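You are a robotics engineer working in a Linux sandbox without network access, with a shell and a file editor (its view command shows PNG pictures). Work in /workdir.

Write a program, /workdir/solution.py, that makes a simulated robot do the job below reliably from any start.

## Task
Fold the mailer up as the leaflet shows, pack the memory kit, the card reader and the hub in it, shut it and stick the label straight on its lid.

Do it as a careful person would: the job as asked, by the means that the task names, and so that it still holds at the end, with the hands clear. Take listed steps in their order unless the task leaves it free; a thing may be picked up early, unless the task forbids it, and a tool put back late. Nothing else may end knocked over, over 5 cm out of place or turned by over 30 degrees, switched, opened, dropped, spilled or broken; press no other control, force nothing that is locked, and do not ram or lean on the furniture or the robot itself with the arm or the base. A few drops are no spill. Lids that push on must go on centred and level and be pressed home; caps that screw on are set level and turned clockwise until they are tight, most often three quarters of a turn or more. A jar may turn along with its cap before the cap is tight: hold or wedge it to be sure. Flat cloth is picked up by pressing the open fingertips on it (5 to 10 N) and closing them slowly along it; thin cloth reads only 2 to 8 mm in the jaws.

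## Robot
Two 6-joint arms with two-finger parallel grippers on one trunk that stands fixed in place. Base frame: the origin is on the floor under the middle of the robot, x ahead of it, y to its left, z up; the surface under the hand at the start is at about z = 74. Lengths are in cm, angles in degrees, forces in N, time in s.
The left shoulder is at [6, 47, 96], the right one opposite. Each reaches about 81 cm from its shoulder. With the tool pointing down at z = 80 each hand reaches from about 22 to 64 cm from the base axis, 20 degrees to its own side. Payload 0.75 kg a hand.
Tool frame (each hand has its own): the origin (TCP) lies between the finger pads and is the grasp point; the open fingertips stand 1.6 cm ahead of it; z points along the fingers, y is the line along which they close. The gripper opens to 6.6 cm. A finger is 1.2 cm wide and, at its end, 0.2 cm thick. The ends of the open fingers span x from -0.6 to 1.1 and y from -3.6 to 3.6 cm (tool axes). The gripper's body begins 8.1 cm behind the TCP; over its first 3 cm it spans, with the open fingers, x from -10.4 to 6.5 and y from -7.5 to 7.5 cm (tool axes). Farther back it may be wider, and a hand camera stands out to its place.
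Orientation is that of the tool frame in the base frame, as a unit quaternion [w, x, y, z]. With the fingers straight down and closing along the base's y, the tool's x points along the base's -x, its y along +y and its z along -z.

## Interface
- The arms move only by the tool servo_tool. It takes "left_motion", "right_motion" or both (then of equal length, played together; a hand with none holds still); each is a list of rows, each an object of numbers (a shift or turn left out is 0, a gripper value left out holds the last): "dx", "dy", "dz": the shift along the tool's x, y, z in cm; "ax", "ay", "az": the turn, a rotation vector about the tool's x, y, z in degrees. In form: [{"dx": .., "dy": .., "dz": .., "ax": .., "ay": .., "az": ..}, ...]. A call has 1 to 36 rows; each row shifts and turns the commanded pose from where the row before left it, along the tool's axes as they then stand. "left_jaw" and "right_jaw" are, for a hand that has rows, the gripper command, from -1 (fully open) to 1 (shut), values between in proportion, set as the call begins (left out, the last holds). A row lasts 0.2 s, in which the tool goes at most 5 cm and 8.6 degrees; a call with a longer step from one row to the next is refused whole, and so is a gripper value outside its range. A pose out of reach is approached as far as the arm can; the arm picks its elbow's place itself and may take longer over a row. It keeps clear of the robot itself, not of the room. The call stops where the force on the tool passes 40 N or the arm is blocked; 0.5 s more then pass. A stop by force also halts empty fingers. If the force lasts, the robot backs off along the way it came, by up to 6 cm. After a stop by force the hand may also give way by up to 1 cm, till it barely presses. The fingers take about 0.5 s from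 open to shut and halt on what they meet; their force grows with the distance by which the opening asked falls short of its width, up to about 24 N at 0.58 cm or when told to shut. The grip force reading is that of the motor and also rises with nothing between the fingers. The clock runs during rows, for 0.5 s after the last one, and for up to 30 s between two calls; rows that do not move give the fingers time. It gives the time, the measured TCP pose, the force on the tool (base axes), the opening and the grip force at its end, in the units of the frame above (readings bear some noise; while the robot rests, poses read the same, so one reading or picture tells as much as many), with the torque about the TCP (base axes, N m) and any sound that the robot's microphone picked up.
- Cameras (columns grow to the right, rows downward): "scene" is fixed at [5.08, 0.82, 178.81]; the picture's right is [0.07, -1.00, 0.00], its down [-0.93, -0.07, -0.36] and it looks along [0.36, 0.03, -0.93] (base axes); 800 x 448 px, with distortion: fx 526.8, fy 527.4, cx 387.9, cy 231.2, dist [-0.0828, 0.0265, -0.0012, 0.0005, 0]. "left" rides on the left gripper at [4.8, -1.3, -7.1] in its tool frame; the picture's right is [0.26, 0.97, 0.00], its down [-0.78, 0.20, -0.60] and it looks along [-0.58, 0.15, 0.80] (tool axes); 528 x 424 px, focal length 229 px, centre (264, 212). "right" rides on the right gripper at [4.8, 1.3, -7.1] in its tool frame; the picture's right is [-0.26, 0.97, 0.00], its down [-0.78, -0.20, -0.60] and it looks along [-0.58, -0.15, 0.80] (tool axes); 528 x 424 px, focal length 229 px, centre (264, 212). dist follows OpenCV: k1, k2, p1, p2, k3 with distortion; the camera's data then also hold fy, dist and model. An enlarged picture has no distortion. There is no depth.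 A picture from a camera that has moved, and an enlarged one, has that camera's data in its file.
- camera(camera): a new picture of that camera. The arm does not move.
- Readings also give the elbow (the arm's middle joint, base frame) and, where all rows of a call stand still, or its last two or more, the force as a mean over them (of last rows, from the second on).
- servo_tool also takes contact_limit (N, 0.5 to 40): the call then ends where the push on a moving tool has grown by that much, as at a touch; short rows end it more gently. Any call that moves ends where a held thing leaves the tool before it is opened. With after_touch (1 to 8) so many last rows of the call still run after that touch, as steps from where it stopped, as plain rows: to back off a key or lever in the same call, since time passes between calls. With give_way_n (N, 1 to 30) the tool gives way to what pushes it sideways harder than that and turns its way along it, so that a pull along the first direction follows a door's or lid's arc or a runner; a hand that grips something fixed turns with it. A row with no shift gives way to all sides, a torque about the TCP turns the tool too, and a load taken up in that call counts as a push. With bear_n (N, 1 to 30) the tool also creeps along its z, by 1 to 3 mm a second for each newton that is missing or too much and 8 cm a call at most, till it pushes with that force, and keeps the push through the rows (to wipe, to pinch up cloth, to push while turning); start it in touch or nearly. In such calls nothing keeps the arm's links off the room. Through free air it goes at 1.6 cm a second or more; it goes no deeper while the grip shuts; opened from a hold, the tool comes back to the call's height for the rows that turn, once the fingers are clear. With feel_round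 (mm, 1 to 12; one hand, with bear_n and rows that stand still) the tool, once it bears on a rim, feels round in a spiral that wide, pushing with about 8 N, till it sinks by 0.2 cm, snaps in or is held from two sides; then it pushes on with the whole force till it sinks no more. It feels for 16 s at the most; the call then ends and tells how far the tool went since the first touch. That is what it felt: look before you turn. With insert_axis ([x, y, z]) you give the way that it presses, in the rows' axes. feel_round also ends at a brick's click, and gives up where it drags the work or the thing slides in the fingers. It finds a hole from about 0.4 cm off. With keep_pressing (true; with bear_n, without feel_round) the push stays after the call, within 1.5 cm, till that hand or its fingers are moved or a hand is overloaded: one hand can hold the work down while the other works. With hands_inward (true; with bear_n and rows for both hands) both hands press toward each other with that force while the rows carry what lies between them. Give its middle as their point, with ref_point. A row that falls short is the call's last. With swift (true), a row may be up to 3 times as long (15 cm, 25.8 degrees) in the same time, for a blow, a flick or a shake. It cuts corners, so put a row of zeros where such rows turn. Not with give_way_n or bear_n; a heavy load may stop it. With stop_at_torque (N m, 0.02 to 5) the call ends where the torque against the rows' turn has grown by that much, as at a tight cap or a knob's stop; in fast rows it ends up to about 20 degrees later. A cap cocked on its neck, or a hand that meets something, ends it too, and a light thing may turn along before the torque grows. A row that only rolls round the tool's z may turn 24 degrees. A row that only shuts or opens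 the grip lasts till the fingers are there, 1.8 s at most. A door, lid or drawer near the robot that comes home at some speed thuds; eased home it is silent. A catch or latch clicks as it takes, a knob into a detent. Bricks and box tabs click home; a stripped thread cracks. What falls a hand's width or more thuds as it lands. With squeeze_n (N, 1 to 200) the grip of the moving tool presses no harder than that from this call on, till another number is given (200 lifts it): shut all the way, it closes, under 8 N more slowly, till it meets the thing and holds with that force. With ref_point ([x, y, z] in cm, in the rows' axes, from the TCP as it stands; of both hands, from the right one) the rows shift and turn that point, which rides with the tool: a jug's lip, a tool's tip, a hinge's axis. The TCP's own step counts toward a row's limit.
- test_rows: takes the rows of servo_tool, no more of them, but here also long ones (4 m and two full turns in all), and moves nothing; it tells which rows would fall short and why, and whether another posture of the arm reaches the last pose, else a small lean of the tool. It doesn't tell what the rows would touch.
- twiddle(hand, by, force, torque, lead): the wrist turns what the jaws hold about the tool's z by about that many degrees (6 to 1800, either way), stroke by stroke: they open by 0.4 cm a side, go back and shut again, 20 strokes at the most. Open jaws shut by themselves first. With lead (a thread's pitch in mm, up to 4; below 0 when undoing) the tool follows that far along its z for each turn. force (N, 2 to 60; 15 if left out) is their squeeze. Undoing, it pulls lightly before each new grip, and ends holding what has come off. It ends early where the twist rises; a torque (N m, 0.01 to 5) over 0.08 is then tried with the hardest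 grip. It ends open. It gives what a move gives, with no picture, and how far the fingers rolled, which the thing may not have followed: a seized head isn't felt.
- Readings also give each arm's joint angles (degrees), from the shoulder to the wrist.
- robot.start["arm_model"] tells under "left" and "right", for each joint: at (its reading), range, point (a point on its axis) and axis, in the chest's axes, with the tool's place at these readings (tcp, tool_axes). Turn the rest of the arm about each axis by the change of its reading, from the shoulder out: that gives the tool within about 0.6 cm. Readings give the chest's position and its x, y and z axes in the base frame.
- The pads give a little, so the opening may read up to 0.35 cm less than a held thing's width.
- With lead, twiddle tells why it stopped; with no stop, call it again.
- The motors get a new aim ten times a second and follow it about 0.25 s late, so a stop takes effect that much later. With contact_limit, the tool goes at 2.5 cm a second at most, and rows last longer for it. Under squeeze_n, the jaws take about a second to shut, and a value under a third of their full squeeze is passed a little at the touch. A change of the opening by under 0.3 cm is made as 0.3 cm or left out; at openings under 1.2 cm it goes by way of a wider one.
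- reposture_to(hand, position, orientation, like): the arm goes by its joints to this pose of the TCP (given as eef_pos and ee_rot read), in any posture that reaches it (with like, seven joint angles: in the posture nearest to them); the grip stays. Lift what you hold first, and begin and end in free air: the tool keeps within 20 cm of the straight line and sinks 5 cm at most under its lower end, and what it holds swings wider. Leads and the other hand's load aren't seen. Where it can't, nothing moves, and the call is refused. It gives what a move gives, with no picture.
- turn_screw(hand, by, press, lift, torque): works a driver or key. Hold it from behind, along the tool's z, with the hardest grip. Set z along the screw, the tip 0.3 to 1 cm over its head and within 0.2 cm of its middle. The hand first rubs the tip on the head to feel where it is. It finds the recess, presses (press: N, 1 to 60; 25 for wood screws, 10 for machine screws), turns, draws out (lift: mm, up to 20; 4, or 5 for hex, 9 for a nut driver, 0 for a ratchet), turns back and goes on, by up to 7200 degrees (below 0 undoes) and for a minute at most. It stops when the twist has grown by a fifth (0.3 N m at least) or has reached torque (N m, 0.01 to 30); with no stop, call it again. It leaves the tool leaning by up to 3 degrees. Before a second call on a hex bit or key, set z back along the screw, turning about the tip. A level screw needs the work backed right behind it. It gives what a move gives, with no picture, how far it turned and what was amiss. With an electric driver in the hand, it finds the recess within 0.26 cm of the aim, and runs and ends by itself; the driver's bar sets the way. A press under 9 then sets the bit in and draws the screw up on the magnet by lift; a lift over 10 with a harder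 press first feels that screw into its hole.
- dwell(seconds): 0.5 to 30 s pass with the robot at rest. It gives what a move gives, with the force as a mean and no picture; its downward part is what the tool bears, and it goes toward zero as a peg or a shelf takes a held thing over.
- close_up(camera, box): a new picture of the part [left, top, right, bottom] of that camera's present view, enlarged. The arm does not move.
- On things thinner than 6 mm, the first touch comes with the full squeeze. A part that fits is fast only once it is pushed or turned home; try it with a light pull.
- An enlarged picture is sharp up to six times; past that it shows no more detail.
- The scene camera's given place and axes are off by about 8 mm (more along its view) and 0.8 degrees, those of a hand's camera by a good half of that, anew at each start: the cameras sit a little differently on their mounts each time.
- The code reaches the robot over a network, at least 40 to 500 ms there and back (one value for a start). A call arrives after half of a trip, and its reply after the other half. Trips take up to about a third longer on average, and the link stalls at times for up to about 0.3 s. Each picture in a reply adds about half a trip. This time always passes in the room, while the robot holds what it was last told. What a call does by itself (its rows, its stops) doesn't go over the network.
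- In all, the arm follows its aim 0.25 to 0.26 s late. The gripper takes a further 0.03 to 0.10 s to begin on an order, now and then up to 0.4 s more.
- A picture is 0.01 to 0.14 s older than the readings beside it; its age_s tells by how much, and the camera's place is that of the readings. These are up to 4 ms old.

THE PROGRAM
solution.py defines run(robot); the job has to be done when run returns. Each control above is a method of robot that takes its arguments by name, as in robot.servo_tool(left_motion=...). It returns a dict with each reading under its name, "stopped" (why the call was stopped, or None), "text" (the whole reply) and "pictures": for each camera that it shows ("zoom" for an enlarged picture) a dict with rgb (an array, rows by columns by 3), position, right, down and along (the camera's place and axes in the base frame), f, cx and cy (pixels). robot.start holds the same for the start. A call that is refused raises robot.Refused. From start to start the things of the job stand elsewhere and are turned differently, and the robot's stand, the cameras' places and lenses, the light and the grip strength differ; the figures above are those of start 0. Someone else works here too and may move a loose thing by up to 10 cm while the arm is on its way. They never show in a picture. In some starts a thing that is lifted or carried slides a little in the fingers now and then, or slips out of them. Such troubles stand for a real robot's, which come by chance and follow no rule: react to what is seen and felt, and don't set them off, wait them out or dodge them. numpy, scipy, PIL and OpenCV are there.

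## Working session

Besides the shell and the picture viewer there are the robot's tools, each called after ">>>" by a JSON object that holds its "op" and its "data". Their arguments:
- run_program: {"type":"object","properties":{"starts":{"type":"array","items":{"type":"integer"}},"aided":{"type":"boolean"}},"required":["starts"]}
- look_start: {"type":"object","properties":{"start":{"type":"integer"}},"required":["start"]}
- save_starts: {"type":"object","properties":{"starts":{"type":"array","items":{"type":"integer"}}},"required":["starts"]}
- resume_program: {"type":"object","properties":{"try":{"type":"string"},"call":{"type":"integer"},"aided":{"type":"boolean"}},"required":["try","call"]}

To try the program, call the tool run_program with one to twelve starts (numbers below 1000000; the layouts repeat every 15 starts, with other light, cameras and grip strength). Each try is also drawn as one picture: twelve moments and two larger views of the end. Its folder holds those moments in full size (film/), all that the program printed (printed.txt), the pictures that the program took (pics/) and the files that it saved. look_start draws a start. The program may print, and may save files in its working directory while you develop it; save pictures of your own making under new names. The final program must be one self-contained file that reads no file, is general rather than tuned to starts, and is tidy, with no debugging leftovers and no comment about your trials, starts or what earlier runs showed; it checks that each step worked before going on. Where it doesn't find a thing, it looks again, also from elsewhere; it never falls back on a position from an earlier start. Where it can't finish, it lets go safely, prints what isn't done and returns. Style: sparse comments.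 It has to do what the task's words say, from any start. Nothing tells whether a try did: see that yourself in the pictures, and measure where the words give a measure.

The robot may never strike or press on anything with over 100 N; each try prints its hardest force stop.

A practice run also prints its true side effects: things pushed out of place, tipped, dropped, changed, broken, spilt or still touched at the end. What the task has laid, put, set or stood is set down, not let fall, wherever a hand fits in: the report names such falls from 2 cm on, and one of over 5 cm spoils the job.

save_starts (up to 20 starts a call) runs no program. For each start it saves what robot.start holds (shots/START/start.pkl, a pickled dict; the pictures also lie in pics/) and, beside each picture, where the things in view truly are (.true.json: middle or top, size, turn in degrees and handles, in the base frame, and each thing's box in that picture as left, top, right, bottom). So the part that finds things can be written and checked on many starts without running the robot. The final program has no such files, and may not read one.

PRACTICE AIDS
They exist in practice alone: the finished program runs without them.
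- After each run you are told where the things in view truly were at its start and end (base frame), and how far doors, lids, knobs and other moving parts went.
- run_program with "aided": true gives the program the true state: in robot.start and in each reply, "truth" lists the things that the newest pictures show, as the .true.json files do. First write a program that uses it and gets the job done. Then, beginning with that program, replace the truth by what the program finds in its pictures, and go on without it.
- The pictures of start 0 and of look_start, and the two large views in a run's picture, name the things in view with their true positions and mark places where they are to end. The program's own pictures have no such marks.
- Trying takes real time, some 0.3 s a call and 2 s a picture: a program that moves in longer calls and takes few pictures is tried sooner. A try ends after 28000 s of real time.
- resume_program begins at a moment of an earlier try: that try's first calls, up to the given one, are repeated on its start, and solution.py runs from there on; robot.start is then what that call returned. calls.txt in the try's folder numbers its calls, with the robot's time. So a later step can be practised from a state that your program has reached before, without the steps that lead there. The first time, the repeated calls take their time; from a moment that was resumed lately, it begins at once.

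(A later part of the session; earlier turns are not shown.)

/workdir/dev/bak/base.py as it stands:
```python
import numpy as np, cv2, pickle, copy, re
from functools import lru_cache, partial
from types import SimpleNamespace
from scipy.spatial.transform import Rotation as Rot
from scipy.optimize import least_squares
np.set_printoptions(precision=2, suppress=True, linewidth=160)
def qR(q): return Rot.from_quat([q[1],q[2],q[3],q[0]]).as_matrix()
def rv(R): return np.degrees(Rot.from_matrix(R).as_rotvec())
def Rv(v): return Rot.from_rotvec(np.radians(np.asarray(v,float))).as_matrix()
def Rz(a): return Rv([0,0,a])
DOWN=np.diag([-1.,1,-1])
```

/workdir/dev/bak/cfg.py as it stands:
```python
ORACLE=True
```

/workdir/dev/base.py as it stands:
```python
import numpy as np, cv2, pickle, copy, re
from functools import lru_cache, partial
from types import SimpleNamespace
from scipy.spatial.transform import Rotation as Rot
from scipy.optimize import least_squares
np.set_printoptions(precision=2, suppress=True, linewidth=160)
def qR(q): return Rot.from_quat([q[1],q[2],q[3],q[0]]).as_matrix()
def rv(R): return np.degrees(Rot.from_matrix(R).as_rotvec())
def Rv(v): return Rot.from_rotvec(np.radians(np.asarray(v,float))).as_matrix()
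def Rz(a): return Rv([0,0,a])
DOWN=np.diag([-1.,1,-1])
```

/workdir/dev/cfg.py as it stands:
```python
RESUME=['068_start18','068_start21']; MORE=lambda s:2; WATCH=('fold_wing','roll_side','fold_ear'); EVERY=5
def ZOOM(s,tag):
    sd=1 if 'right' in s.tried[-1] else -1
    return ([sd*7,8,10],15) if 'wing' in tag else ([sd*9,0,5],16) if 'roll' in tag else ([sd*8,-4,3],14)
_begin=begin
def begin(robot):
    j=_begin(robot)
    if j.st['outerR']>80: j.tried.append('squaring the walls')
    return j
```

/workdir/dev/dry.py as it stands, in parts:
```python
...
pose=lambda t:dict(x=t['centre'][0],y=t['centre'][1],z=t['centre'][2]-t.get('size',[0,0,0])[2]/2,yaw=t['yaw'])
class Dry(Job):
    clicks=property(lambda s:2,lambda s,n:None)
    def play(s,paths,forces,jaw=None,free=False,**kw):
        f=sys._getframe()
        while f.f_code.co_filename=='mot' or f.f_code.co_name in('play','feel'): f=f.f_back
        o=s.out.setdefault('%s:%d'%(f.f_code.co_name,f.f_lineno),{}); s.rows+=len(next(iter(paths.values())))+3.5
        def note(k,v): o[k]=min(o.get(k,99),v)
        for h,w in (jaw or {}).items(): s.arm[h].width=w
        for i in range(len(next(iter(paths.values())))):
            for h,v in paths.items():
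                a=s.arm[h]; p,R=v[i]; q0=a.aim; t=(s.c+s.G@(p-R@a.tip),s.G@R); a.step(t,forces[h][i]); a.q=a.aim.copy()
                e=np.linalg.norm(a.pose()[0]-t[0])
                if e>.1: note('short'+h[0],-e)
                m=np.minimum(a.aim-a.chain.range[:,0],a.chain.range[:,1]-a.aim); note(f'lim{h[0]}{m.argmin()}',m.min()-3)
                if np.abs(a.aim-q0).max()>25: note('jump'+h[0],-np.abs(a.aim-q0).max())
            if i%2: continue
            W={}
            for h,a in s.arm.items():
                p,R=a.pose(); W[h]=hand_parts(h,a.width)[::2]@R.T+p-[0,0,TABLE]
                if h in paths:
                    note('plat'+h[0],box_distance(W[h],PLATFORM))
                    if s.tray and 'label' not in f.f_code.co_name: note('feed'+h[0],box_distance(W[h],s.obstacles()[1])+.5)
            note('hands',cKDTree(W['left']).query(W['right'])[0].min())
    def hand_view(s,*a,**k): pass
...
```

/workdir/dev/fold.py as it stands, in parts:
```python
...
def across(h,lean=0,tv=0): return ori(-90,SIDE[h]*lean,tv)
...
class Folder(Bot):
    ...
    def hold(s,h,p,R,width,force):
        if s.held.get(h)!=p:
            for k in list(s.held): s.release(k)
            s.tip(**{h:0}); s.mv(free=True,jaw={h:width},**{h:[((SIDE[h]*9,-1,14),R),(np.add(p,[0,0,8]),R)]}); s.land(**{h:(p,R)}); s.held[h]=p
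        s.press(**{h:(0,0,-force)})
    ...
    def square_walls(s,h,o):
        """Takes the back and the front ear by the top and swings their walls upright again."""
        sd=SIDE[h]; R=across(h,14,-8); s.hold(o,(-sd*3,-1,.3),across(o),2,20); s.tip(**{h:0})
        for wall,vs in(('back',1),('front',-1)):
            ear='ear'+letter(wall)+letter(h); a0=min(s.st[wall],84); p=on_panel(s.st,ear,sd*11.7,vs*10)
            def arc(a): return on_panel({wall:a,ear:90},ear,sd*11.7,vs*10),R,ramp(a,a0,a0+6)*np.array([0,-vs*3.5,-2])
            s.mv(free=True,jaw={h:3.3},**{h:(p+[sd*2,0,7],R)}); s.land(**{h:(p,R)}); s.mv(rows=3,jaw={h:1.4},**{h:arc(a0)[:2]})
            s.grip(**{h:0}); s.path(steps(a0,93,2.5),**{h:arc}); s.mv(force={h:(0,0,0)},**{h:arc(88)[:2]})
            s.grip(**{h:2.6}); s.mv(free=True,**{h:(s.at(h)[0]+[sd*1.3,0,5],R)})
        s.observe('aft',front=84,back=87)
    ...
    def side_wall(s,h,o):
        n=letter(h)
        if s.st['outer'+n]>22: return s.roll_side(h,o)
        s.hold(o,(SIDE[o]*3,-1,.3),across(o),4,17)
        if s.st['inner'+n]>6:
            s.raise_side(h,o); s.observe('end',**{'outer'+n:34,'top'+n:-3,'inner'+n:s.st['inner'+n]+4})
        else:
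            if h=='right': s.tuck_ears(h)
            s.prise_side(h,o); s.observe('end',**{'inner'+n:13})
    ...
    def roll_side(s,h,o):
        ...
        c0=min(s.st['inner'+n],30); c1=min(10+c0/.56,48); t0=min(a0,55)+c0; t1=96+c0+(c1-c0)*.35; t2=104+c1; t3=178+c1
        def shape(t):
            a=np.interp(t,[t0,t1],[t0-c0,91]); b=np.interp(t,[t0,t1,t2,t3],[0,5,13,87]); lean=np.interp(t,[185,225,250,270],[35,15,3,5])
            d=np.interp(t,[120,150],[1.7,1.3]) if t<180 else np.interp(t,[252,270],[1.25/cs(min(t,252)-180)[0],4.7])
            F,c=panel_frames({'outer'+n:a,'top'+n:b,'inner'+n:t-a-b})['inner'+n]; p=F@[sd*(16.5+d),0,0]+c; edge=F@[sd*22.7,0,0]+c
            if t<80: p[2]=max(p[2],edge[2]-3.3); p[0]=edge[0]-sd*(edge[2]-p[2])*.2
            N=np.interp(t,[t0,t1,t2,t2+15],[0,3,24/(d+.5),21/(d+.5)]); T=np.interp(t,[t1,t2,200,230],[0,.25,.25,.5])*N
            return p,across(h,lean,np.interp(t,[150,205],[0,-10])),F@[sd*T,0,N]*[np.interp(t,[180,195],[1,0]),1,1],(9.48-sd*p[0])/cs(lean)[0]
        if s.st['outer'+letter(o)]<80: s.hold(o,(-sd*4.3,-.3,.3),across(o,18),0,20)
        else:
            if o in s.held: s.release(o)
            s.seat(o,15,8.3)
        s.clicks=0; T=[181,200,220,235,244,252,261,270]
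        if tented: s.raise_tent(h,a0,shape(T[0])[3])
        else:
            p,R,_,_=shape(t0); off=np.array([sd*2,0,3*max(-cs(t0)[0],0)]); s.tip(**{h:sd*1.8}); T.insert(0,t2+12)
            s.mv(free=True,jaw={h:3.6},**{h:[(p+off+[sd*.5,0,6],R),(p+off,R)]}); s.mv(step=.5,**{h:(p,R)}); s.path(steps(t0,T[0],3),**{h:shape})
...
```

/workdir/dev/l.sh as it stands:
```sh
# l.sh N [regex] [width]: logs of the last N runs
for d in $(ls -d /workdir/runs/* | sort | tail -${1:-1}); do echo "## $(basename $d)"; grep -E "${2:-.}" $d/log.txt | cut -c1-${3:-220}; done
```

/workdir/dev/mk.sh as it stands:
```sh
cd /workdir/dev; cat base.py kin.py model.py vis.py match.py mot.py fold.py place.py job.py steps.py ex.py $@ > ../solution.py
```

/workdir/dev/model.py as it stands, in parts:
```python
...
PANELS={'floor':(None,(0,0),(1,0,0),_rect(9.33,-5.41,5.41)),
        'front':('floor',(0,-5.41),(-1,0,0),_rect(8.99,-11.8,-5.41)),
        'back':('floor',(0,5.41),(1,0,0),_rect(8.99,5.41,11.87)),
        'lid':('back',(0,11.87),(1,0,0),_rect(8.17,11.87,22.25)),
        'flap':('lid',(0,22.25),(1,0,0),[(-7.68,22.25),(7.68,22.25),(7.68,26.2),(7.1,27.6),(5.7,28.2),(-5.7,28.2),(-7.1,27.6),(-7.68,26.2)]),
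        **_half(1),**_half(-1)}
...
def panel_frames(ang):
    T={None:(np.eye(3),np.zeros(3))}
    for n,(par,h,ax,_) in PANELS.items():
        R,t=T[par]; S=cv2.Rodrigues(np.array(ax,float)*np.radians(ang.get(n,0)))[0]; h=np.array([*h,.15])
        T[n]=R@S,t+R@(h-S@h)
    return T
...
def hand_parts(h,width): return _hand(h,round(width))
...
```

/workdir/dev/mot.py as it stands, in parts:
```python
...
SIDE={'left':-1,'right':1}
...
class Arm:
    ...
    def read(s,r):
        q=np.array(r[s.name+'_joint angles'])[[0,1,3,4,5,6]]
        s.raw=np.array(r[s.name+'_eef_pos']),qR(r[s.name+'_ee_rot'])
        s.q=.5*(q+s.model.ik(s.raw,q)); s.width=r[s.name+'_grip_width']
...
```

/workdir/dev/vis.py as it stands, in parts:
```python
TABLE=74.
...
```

```bash
cd /workdir/dev; sh l.sh 1 . 260 | sed -E 's/, 74\.[12]//; s/, 0\) /) /'
```

```text
## 076_start18
resume 068_start18 12 1.0
== 12 [6] squaring the walls call 318 t496
   grip square_walls 0.43 [-0.1  0.  -0.1]
   grip square_walls 0.43 [-0.2 -0.1 -0. ]
  square_walls t556 (36.6, 1.3, -90.0) d(0.1 0.2 0.2) front=84 back=82 earBR=88 outerL=33
== 13 [7] locking the left side wall call 349 t556
    . roll_side 74 (36.6, 1.4, -90.0) earFR=86 outerL=49 innerL=23 | l[-15.1   0.1   8.3][0.1 0.1 0.1] r[ 4.3 -0.4  0.3][-0.  -0.1 -0. ]
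    . roll_side 89 (36.6, 1.4, -90.0) outerL=63 | l[-12.9   0.3   8.5][0.1 0.3 0.3] r[ 4.3 -0.4  0.3][-0.  -0.1 -0. ]
    . roll_side 104 (36.6, 1.4, -90.0) outerL=75 | l[-11.1   0.1   8.7][0.1 0.1 0. ] r[ 4.3 -0.4  0.3][-0.  -0.1 -0. ]
    . roll_side 119 (36.6, 1.4, -90.0) outerL=88 | l[-9.1 -0.1  8.9][ 0.2 -0.1  0. ] r[ 4.3 -0.4  0.3][-0.  -0.1 -0. ]
    . roll_side 134 (36.6, 1.4, -90.0) outerL=92 topL=11 innerL=34 earFL=105 earBL=99 | l[-7.9 -0.1  8.5][ 0.2 -0.1  0. ] r[ 4.3 -0.4  0.3][-0.  -0.1 -0. ]
    . roll_side 149 (36.6, 1.4, -90.0) topL=20 innerL=41 earFL=107 earBL=101 | l[-7.5 -0.1  8.1][ 0.5 -0.1 -0. ] r[ 4.3 -0.4  0.3][-0.  -0.1 -0. ]
    . roll_side 164 (36.6, 1.4, -90.0) topL=43 innerL=43 earFL=95 earBL=90 | l[-7.3 -0.5  7.4][ 0.4 -0.5 -0.4] r[ 4.3 -0.4  0.3][-0.  -0.1 -0. ]
    . roll_side 181 (36.6, 1.4, -90.0) topL=70 | l[-7.6 -0.5  6.6][-0.1 -0.5 -0.7] r[ 4.3 -0.4  0.3][-0.  -0.1 -0. ]
    . roll_side 200 (36.6, 1.4, -90.0) topL=79 innerL=48 | l[-7.5 -0.5  6.1][-0.2 -0.5 -0.5] r[ 4.3 -0.4  0.3][-0.  -0.1 -0. ]
    . roll_side 220 (36.6, 1.4, -90.0) topL=81 innerL=63 earFL=90 | l[-7.5 -0.3  5.2][-0.2 -0.3 -0.6] r[ 4.3 -0.4  0.3][-0.1 -0.1 -0. ]
    . roll_side 235 (36.6, 1.4, -90.0) innerL=70 | l[-7.3 -0.2  4.6][-0.1 -0.2 -0.4] r[ 4.3 -0.4  0.3][-0.  -0.1 -0. ]
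    . roll_side 244 (36.6, 1.4, -90.0) innerL=76 | l[-7.3 -0.1  4. ][-0.1 -0.1 -0.2] r[ 4.3 -0.4  0.3][-0.  -0.1 -0. ]
    . roll_side 252 (36.6, 1.4, -90.0) innerL=84 | l[-7.2  0.1  2.9][-0.1  0.1 -0. ] r[ 4.3 -0.4  0.3][-0.  -0.1 -0. ]
    . roll_side 261 (36.6, 1.4, -90.0) topL=75 innerL=93 | l[-7.7  0.1  2.7][-0.   0.1  0.3] r[ 4.3 -0.4  0.3][-0.  -0.1 -0. ]
  !! 388 roll_side stopped in row 3 (left hand): the held thing left the tool; the commanded pose is now the measured one
    . roll_side 270 (36.6, 1.4, -90.0) topL=69 innerL=111 | l[-8.4  0.1  2.6][-0.   0.1  0.6] r[ 4.3 -0.4  0.3][-0.  -0.1 -0. ]
   grip roll_side 0.90 [-0.   0.1  0.6]
   seat left other width 0.00 lag [-0.2  -0.32 -0.04]
  roll_side t646 (36.4, 1.5, -90.0) d(0.1 0.2 0.0) front=84 back=(83) innerR=0(21) outerL=51 topL=46 innerL=67 earFL=95 earBL=89
STUCK more
```

```bash
cd /workdir/dev; sed -i 's/s.path(steps(a0,93,2.5),\*\*{h:arc}); s.mv(force={h:(0,0,0)},\*\*{h:arc(88)\[:2\]})/s.path(steps(a0,99,2.5),**{h:arc}); s.mv(force={h:(0,0,0)},**{h:arc(93)[:2]})/' fold.py; grep -n "steps(a0,99" fold.py; sh mk.sh cfg.py
```

```text
118:            s.grip(**{h:0}); s.path(steps(a0,99,2.5),**{h:arc}); s.mv(force={h:(0,0,0)},**{h:arc(93)[:2]})
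```

>>> {"op": "resume_program", "data": {"try": "068_start18", "call": 318, "aided": true}}

```text
start 18: the program ran to its end; ended at 652 s after 101 calls; force stops 0; side effects: none; picture: runs/077_start18/film.png
truly, at the start (base frame, cm): mailer middle [35.4, 11.3, 74.1], turned -87.0 degrees; memory kit middle [45.4, 42.0, 75.2], turned 82.0 degrees; mailer inside top [35.8, 11.3, 74.3], turned -87.0 degrees; card reader middle [52.9, 40.9, 75.2], turned 82.0 degrees; hub middle [60.5, 39.9, 75.2], turned 82.0 degrees; label middle [32.9, -32.3, 81.5], turned -95.0 degrees; mailer right front ear middle [27.4, -0.4, 74.1], turned to -0.0 degrees (shut 90.0, open 0.0); mailer right outer wall middle [35.9, -1.3, 74.1], turned to -0.0 degrees (shut 90.0, open 0.0); mailer front wall middle [26.7, 10.9, 74.1], turned to 0.0 degrees (shut 90.0, open 0.0); mailer right wall top middle [36.1, -4.8, 74.1], turned to 0.0 degrees (shut 90.0, open 0.0); mailer right inner wall middle [36.2, -8.4, 74.1], turned to 0.0 degrees (shut 90.0, open 0.0); mailer right back ear middle [44.4, 0.3, 74.1], turned to 0.0 degrees (shut 90.0, open 0.0); mailer back wall middle [44.0, 11.7, 74.1], turned to -0.0 degrees (shut 90.0, open 0.0); mailer left inner wall middle [34.5, 31.0, 74.1], turned to 0.0 degrees (shut 90.0, open 0.0); mailer left front ear middle [26.3, 22.3, 74.1], turned to -0.0 degrees (shut 90.0, open 0.0); mailer left wall top middle [34.6, 27.5, 74.1], turned to 0.0 degrees (shut 90.0, open 0.0)
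truly, at the end (base frame, cm): mailer middle [36.5, 1.2, 74.1], turned -90.0 degrees; memory kit middle [45.4, 42.0, 75.2], turned 82.0 degrees; mailer inside top [36.9, 1.2, 74.3], turned -90.0 degrees; card reader middle [52.9, 40.9, 75.2], turned 82.0 degrees; label middle [32.9, -32.3, 81.5], turned -95.0 degrees; mailer left wall top middle [36.5, 14.6, 79.6], turned to 45.2 degrees (shut 90.0, open 0.0); mailer left inner wall middle [36.5, 11.5, 80.9], turned to 65.7 degrees (shut 90.0, open 0.0); mailer left outer wall middle [36.5, 12.6, 76.7], turned to 51.4 degrees (shut 90.0, open 0.0); mailer right lid wing middle [46.7, -9.3, 84.1], turned to -0.5 degrees (shut 90.0, open 0.0); mailer left lid wing middle [46.6, 11.8, 84.1], turned to -0.1 degrees (shut 90.0, open 0.0); mailer left front ear middle [33.1, 10.0, 77.5], turned to 94.5 degrees (shut 90.0, open 0.0); mailer right front ear middle [33.1, -7.9, 77.5], turned to 86.3 degrees (shut 90.0, open 0.0); mailer left back ear middle [39.9, 10.3, 77.5], turned to 89.2 degrees (shut 90.0, open 0.0); mailer right back ear middle [40.0, -7.9, 77.5], turned to 87.0 degrees (shut 90.0, open 0.0); mailer right wall top middle [36.5, -14.9, 74.2], turned to 1.0 degrees (shut 90.0, open 0.0); mailer right inner wall middle [36.5, -18.5, 74.3], turned to 0.2 degrees (shut 90.0, open 0.0)
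truly, parts that move: mailer right front ear turns from 90 (shut) to 0 (open) degrees: -0 at the start, -0 to 92 on the way, 86.3 at the end; mailer right outer wall turns from 90 (shut) to 0 (open) degrees: -0 at the start, -0 to 0.7 on the way, 0.6 at the end; mailer front wall turns from 90 (shut) to 0 (open) degrees: 0 at the start, 0 to 92.5 on the way, 83.5 at the end; mailer right wall top turns from 90 (shut) to 0 (open) degrees: 0 at the start, 0 to 1 on the way, 1 at the end; mailer right inner wall turns from 90 (shut) to 0 (open) degrees: 0 at the start, 0 to 0.2 on the way, 0.2 at the end; mailer right back ear turns from 90 (shut) to 0 (open) degrees: 0 at the start, 0 to 91.5 on the way, 87 at the end; mailer back wall turns from 90 (shut) to 0 (open) degrees: -0 at the start, -0 to 87.2 on the way, 82.4 at the end; mailer left inner wall turns from 90 (shut) to 0 (open) degrees: 0 at the start, 0 to 117.3 on the way, 65.7 at the end
```

```bash
cd /workdir/dev; sh l.sh 1 . 260 | sed -E 's/, 74\.[12]//; s/, 0\) /) /; s/ r\[.*//'
```

```text
## 077_start18
resume 068_start18 12 1.0
== 12 [6] squaring the walls call 318 t496
   grip square_walls 0.43 [-0.1  0.  -0.1]
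   grip square_walls 0.43 [-0.1 -0.2 -0.1]
  square_walls t558 (36.6, 1.2, -90.0) d(0.1 0.2 0.4) front=84 back=87 outerL=32
== 13 [7] locking the left side wall call 349 t558
    . roll_side 74 (36.5, 1.3, -90.0) back=81 earFR=87 outerL=48 topL=4 innerL=25 | l[-15.2   0.1   8.3][0.1 0.1 0.1]
    . roll_side 89 (36.5, 1.3, -90.0) outerL=62 | l[-12.9   0.3   8.5][0.1 0.3 0.3]
    . roll_side 104 (36.5, 1.3, -90.0) outerL=74 | l[-11.1   0.1   8.8][0.1 0.1 0.1]
    . roll_side 119 (36.5, 1.3, -90.0) outerL=87 | l[-9.1  0.1  8.9][0.1 0.1 0.1]
    . roll_side 134 (36.5, 1.3, -90.0) outerL=91 topL=11 innerL=34 earFL=99 earBL=96 | l[-8.   0.1  8.6][0.2 0.1 0.1]
    . roll_side 149 (36.5, 1.3, -90.0) topL=20 innerL=42 earFL=106 earBL=100 | l[-7.4  0.   8.1][0.6 0.  0. ]
    . roll_side 164 (36.5, 1.3, -90.0) topL=40 earFL=95 earBL=91 | l[-7.3 -0.4  7.4][ 0.4 -0.4 -0.3]
  !! 374 roll_side stopped in row 4 (left hand): the held thing left the tool; the commanded pose is now the measured one
    . roll_side 181 (36.5, 1.3, -90.0) topL=56 earBL=94 | l[-7.4 -0.5  7. ][ 0.1 -0.5 -0.3]
    . roll_side 200 (36.5, 1.3, -90.0) topL=71 | l[-7.3 -0.4  6.6][-0.  -0.4 -0.1]
    . roll_side 220 (36.5, 1.3, -90.0) topL=79 innerL=56 | l[-7.2 -0.2  5.7][-0.  -0.2 -0.1]
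    . roll_side 235 (36.5, 1.3, -90.0) innerL=63 | l[-7.2 -0.1  5.2][ 0.  -0.1  0.2]
    . roll_side 244 (36.5, 1.3, -90.0) innerL=70 | l[-7.1  0.2  4.6][0.  0.2 0.4]
    . roll_side 252 (36.5, 1.3, -90.0) innerL=80 | l[-7.1  0.4  3.5][0.1 0.4 0.7]
    . roll_side 261 (36.6, 1.2, -90.0) innerL=92 earFL=89 earBL=89 | l[-7.8  0.4  3.2][-0.   0.4  0.8]
    . roll_side 270 (36.6, 1.2, -90.0) topL=71 innerL=103 | l[-8.2  0.4  3.2][0.2 0.4 1.2]
   grip roll_side 0.90 [0.1 0.5 1.2]
   seat left other width 0.00 lag [ 0.03 -0.15 -0.03]
  roll_side t647 (36.5, 1.2, -90.0) d(0.1 0.2 0.4) front=84 back=(83) outerL=51 topL=45(41) innerL=66 earFL=94(90) earBL=89
STUCK more
```

```bash
cd /workdir/dev; python - <<'E'
s=open('fold.py').read()
s=s.replace("s.hold(o,(-sd*3,-1,.3),across(o),2,20)","s.hold(o,(-sd*3,-1.3,.3),across(o,0,-9),2,20)")
s=s.replace("s.hold(o,(-sd*4.3,-.3,.3),across(o,18),0,20)","s.hold(o,(-sd*4.3,-.6,.3),across(o,18,-11),0,20)")
s=s.replace("s.hold(o,(SIDE[o]*3,-1,.3),across(o),4,17)","s.hold(o,(SIDE[o]*3,-1,.3),across(o,0,-10),4,17)")
s=s.replace("R=across(h,14,-8)","R=across(h,14,-10)")
open('fold.py','w').write(s)
s=open('dry.py').read()
s=s.replace("""            note('hands',""","""            T=panel_frames(s.st); C=np.vstack([np.array([(u,v,.15) for u,v in GRID[n]])@T[n][0].T+T[n][1] for n in GRID])@Rz(s.st['yaw']).T+[s.st['x'],s.st['y'],0]
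            for h in paths:
                p,R=s.arm[h].pose(); Q=hand_parts(h,s.arm[h].width); note('card'+h[0],cKDTree(C).query(Q[Q[:,2]<-5]@R.T+p-[0,0,TABLE])[0].min())
            note('hands',""")
s=s.replace("class Dry(Job):","GRID={n:[(u,v) for u in np.arange(-23,23,.7) for v in np.arange(-12,29,.7) if cv2.pointPolygonTest(np.float32(PANELS[n][3]),(u,v),False)>=0] for n in PANELS}\nclass Dry(Job):")
open('dry.py','w').write(s)
E
sh mk.sh cfg.py; python dry.py 3
```

```text
3 987s  (40,6,-90) (33,10,-94) (37,2,-90) (31,9,-90) 
    hold:28 cardr 0.4; hold:29 cardr 0.5; prise_lid:73 cardr 0.5; prise_lid:74 cardr 0.5; raise_lid:83 cardr 0.5; haul_back:95 cardr 0.5; fold_ear:108 cardl 0.6; fold_ear:109 cardl 0.9; raise_side:150 hands 0.4; tuck_ears:123 cardr 1.1; fold_wing:202 hands 0.7; fold_wing:203 hands 1.0; set_down:157 cardl 0.6; set_down:159 cardl 0.6; set_down:160 cardl 0.6
```

```bash
cd /workdir/dev; ls -la; cat cfg.py; cat mk.sh; wc -l *.py
```

```text
total 356
drwxr-xr-x 3 agent agent  4096 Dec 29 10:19 .
drwxr-xr-x 8 agent agent  4096 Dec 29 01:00 ..
drwxr-xr-x 2 agent agent  4096 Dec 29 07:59 bak
-rw-r--r-- 1 agent agent   535 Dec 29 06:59 base.py
-rw-r--r-- 1 agent agent   399 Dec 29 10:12 cfg.py
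-rw-r--r-- 1 agent agent  2501 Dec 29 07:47 data.py
-rw-r--r-- 1 agent agent   834 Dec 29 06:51 dbg.py
-rw-r--r-- 1 agent agent  3326 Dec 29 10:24 dry.py
-rw-r--r-- 1 agent agent  1543 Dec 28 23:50 e1.py
-rw-r--r-- 1 agent agent  1025 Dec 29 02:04 e10.py
-rw-r--r-- 1 agent agent   728 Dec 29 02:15 e11.py
-rw-r--r-- 1 agent agent   112 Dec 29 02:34 e12.py
-rw-r--r-- 1 agent agent   321 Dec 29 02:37 e13.py
-rw-r--r-- 1 agent agent   614 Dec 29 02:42 e14.py
-rw-r--r-- 1 agent agent   349 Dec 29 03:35 e15.py
-rw-r--r-- 1 agent agent   450 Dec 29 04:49 e16.py
-rw-r--r-- 1 agent agent   332 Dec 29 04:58 e17.py
-rw-r--r-- 1 agent agent   432 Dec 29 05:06 e18.py
-rw-r--r-- 1 agent agent   154 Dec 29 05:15 e19.py
-rw-r--r-- 1 agent agent   756 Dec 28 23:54 e2.py
-rw-r--r-- 1 agent agent   148 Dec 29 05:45 e20.py
-rw-r--r-- 1 agent agent   684 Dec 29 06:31 e21.py
-rw-r--r-- 1 agent agent   317 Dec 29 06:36 e22.py
-rw-r--r-- 1 agent agent  1451 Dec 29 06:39 e23.py
-rw-r--r-- 1 agent agent   590 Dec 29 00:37 e3.py
-rw-r--r-- 1 agent agent   745 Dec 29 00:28 e4.py
-rw-r--r-- 1 agent agent  1074 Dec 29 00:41 e5.py
-rw-r--r-- 1 agent agent  1570 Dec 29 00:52 e6.py
-rw-r--r-- 1 agent agent   131 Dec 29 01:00 e7.py
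-rw-r--r-- 1 agent agent  1596 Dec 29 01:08 e8.py
-rw-r--r-- 1 agent agent  1517 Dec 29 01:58 e9.py
-rw-r--r-- 1 agent agent  8048 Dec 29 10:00 ex.py
-rw-r--r-- 1 agent agent  4095 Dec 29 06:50 ex_066.py
-rw-r--r-- 1 agent agent 20002 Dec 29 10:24 fold.py
-rw-r--r-- 1 agent agent 14233 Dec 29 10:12 job.py
-rw-r--r-- 1 agent agent 14313 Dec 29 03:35 job_042.py
-rw-r--r-- 1 agent agent 20641 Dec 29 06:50 job_066.py
-rw-r--r-- 1 agent agent  2220 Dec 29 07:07 kin.py
-rw-r--r-- 1 agent agent   192 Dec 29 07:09 l.sh
-rwxr-xr-x 1 agent agent   302 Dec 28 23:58 last.sh
-rw-r--r-- 1 agent agent  1764 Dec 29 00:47 lay.py
-rw-r--r-- 1 agent agent   390 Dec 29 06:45 lay2.py
-rw-r--r-- 1 agent agent   164 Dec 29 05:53 lf.sh
-rw-r--r-- 1 agent agent   205 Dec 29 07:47 load.py
-rw-r--r-- 1 agent agent   237 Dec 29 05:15 ls.sh
-rw-r--r-- 1 agent agent  2304 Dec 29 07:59 match.py
-rw-r--r-- 1 agent agent   127 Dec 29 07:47 mk.sh
-rw-r--r-- 1 agent agent  2614 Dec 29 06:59 model.py
-rw-r--r-- 1 agent agent  3095 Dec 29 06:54 model_066.py
-rw-r--r-- 1 agent agent   579 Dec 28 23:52 mont.py
-rw-r--r-- 1 agent agent  7097 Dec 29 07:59 mot.py
-rw-r--r-- 1 agent agent  7132 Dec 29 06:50 mot_066.py
-rw-r--r-- 1 agent agent  2975 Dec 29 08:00 place.py
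-rw-r--r-- 1 agent agent  1419 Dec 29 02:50 plan.py
-rw-r--r-- 1 agent agent   267 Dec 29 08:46 q.sh
-rw-r--r-- 1 agent agent   512 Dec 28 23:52 rect.py
-rw-r--r-- 1 agent agent  1999 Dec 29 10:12 steps.py
-rw-r--r-- 1 agent agent  1002 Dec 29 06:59 tplan.py
-rw-r--r-- 1 agent agent   962 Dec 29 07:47 tvis.py
-rw-r--r-- 1 agent agent   452 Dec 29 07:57 v1.py
-rw-r--r-- 1 agent agent   653 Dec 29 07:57 v2.py
-rw-r--r-- 1 agent agent   510 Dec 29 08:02 v3.py
-rw-r--r-- 1 agent agent   375 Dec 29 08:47 v4.py
-rw-r--r-- 1 agent agent  1535 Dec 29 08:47 v5.py
-rw-r--r-- 1 agent agent 14305 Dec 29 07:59 vis.py
-rw-r--r-- 1 agent agent  8412 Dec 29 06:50 vis_066.py
RESUME=['068_start18','068_start21']; MORE=lambda s:2; WATCH=('fold_wing','roll_side','fold_ear'); EVERY=5
def ZOOM(s,tag):
    sd=1 if 'right' in s.tried[-1] else -1
    return ([sd*7,8,10],15) if 'wing' in tag else ([sd*9,0,5],16) if 'roll' in tag else ([sd*8,-4,3],14)
_begin=begin
def begin(robot):
    j=_begin(robot)
    if j.st['outerR']>80: j.tried.append('squaring the walls')
    return j
cd /workdir/dev; cat base.py kin.py model.py vis.py match.py mot.py fold.py place.py job.py steps.py ex.py $@ > ../solution.py
    11 base.py
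     9 cfg.py
    36 data.py
    12 dbg.py
    46 dry.py
    31 e1.py
    18 e10.py
    11 e11.py
     3 e12.py
     7 e13.py
     8 e14.py
     8 e15.py
     9 e16.py
     7 e17.py
     7 e18.py
     3 e19.py
    19 e2.py
     3 e20.py
     9 e21.py
     5 e22.py
    13 e23.py
    13 e3.py
    14 e4.py
    18 e5.py
    24 e6.py
     2 e7.py
    26 e8.py
    26 e9.py
   117 ex.py
    61 ex_066.py
   244 fold.py
   208 job.py
   176 job_042.py
   237 job_066.py
    37 kin.py
    24 lay.py
     8 lay2.py
     3 load.py
    29 match.py
    43 model.py
    49 model_066.py
    13 mont.py
   110 mot.py
   112 mot_066.py
    45 place.py
    24 plan.py
    10 rect.py
    25 steps.py
    16 tplan.py
    14 tvis.py
     8 v1.py
    17 v2.py
     7 v3.py
     7 v4.py
    25 v5.py
   197 vis.py
   130 vis_066.py
  2394 total
```

```bash
cd /workdir/dev; cat base.py kin.py model.py
```

```text
import numpy as np, cv2, pickle, copy, re
from functools import lru_cache, partial
from types import SimpleNamespace
from scipy.spatial.transform import Rotation as Rot
from scipy.optimize import least_squares
np.set_printoptions(precision=2, suppress=True, linewidth=160)
def qR(q): return Rot.from_quat([q[1],q[2],q[3],q[0]]).as_matrix()
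def rv(R): return np.degrees(Rot.from_matrix(R).as_rotvec())
def Rv(v): return Rot.from_rotvec(np.radians(np.asarray(v,float))).as_matrix()
def Rz(a): return Rv([0,0,a])
DOWN=np.diag([-1.,1,-1])
class Chain:
    """Forward and inverse kinematics of one arm, joint angles in degrees."""
    def __init__(s, model, chest):
        keep=[0,1,3,4,5,6]
        s.at=np.array(model['at'])[keep]; s.range=np.array(model['range'])[keep]
        s.point=np.array(model['point'])[keep]+chest
        s.axis=np.array(model['axis'])[keep]; s.axis/=np.linalg.norm(s.axis,axis=1)[:,None]
        s.tcp=np.array(model['tcp'])+chest
        u,_,vt=np.linalg.svd(np.array(model['tool_axes']).T); s.R=u@vt
    def frames(s,q):
        R=np.eye(3); t=np.zeros(3); pts=[]; axs=[]
        for a,p,d in zip(s.axis,s.point,np.radians(q-s.at)):
            pts.append(R@p+t); axs.append(R@a)
            S=cv2.Rodrigues(a*d)[0]; t=t+R@(p-S@p); R=R@S
        return R@s.tcp+t,R@s.R,np.array(pts),np.array(axs)
    def fk(s,q): return s.frames(q)[:2]
    def spare(s,tcp,along):
        """How far, in cm, tool points with the directions of their fingers are from full reach and from a straight wrist."""
        _,_,P,_=s.frames(np.array([0,s.range[1,1]-2,90,0,0,0])); shoulder,elbow,wrist=P[[1,2,4]]
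        upper,fore=np.linalg.norm(elbow-shoulder),np.linalg.norm(wrist-elbow)
        W=tcp-along*np.linalg.norm(s.tcp-s.point[4])-shoulder; rise=W[...,2]-(elbow-shoulder)[2]
        bent=np.hypot(*(elbow-shoulder)[:2])+np.sqrt(np.maximum(fore**2-rise**2,0))
        far=np.where(rise<fore*(elbow-shoulder)[2]/upper,bent,99)
        out,d=np.hypot(W[...,0],W[...,1]),np.linalg.norm(W,axis=-1)
        slope=np.arctan2(W[...,2],out)-np.arccos(np.clip((fore**2+d**2-upper**2)/(2*fore*d),-1,1))
        bend=np.degrees(np.arccos(np.cos(slope)*(W*along)[...,:2].sum(-1)/out+np.sin(slope)*along[...,2]))
        return np.minimum(np.minimum(far,np.sqrt(np.maximum((upper+fore-1.5)**2-W[...,2]**2,0)))-out,(bend-6)/4)
    def ik(s,pose,q):
        q=np.array(q,float)
        for _ in range(30):
            p,R,pts,axs=s.frames(q)
            e=np.r_[pose[0]-p,rv(pose[1]@R.T)]
            if np.abs(e).max()<1e-3: break
            J=np.vstack([np.cross(axs,p-pts).T*np.pi/180,axs.T])
            d=np.linalg.solve(J.T@J+1e-5*np.eye(6),J.T@e)
            q=np.clip(q+d*min(1,20/np.abs(d).max()),s.range[:,0]+2,s.range[:,1]-2)
        return q
def _half(side):
    m=lambda P:[(side*u,v) for u,v in P]; n='R' if side>0 else 'L'; ax=(0,-side,0)
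    ear=[(8.99,5.75),(13.4,5.75),(13.87,6.2),(13.87,10.15),(11.3,11.55),(8.99,11.55)]
    return {'outer'+n:('floor',(side*9.33,0),ax,m([(9.33,-5.52),(15.84,-5.52),(15.84,5.52),(9.33,5.52)])),
            'top'+n:('outer'+n,(side*15.84,0),ax,m([(15.84,-5.2),(16.5,-5.1),(16.5,5.1),(15.84,5.2)])),
            'inner'+n:('top'+n,(side*16.5,0),ax,m([(16.5,-5.1),(22.7,-4.82),(22.7,4.82),(16.5,5.1)])),
            'earF'+n:('front',(side*8.99,0),ax,m([(u,-v) for u,v in ear])),
            'earB'+n:('back',(side*8.99,0),ax,m(ear)),
            'wing'+n:('lid',(side*8.14,0),ax,m([(8.14,12.1),(9.3,12.4),(10.4,12.9),(11.4,13.65),(12.3,14.6),(13.72,16.7),(13.72,19.75),(8.14,21.7)]))}
def _rect(u,v0,v1): return [(-u,v0),(u,v0),(u,v1),(-u,v1)]
PANELS={'floor':(None,(0,0),(1,0,0),_rect(9.33,-5.41,5.41)),
        'front':('floor',(0,-5.41),(-1,0,0),_rect(8.99,-11.8,-5.41)),
        'back':('floor',(0,5.41),(1,0,0),_rect(8.99,5.41,11.87)),
        'lid':('back',(0,11.87),(1,0,0),_rect(8.17,11.87,22.25)),
        'flap':('lid',(0,22.25),(1,0,0),[(-7.68,22.25),(7.68,22.25),(7.68,26.2),(7.1,27.6),(5.7,28.2),(-5.7,28.2),(-7.1,27.6),(-7.68,26.2)]),
        **_half(1),**_half(-1)}
HINGES=list(PANELS)[1:]
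def panel_frames(ang):
    T={None:(np.eye(3),np.zeros(3))}
    for n,(par,h,ax,_) in PANELS.items():
        R,t=T[par]; S=cv2.Rodrigues(np.array(ax,float)*np.radians(ang.get(n,0)))[0]; h=np.array([*h,.15])
        T[n]=R@S,t+R@(h-S@h)
    return T
def on_panel(ang,n,u,v,w=.15):
    R,t=panel_frames(ang)[n]; return R@[u,v,w]+t
def _hull(a,b,step=2.):
    n=lambda d:np.linspace(0,1,int(d/step)+2)
    out=[]
    for t in n(abs(a[4]-b[4])):
        x0,x1,y0,y1,z=np.array(a)*(1-t)+np.array(b)*t
        out+=[(x0+(x1-x0)*i,y0+(y1-y0)*j,z) for i in n(x1-x0) for j in n(y1-y0) if t in(0,1) or i in(0,1) or j in (0,1)]
    return np.array(out)
@lru_cache(None)
def _hand(h,width):
    o=width/2; cy=-1.4 if h=='left' else 1.4
    finger=_hull((-.6,.6,o,o+.2,1.6),(-2.5,2.5,o+.3,o+2.7,-4.7))
    return np.vstack([finger,finger*[1,-1,1],_hull((-2.2,2.2,-7.5,7.5,-8.1),(-3,3,-7.5,7.5,-11)),
                      _hull((4.2,6.5,cy-1.2,cy+1.2,-6.6),(3,6.5,cy-1.2,cy+1.2,-9.2)),_hull((-9,-6,-2.2,2.2,-9.5),(-10.5,-2,-2.2,2.2,-14))])
def hand_parts(h,width): return _hand(h,round(width))
def ori(az,tu=0,tv=0):
    # fingers down, hand camera toward azimuth az, top leaning to +u by tu and to +v by tv
    return Rv([-tv,0,0])@Rv([0,tu,0])@Rz(az+180)@DOWN
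def cs(a): return np.cos(np.radians(a)),np.sin(np.radians(a))
```

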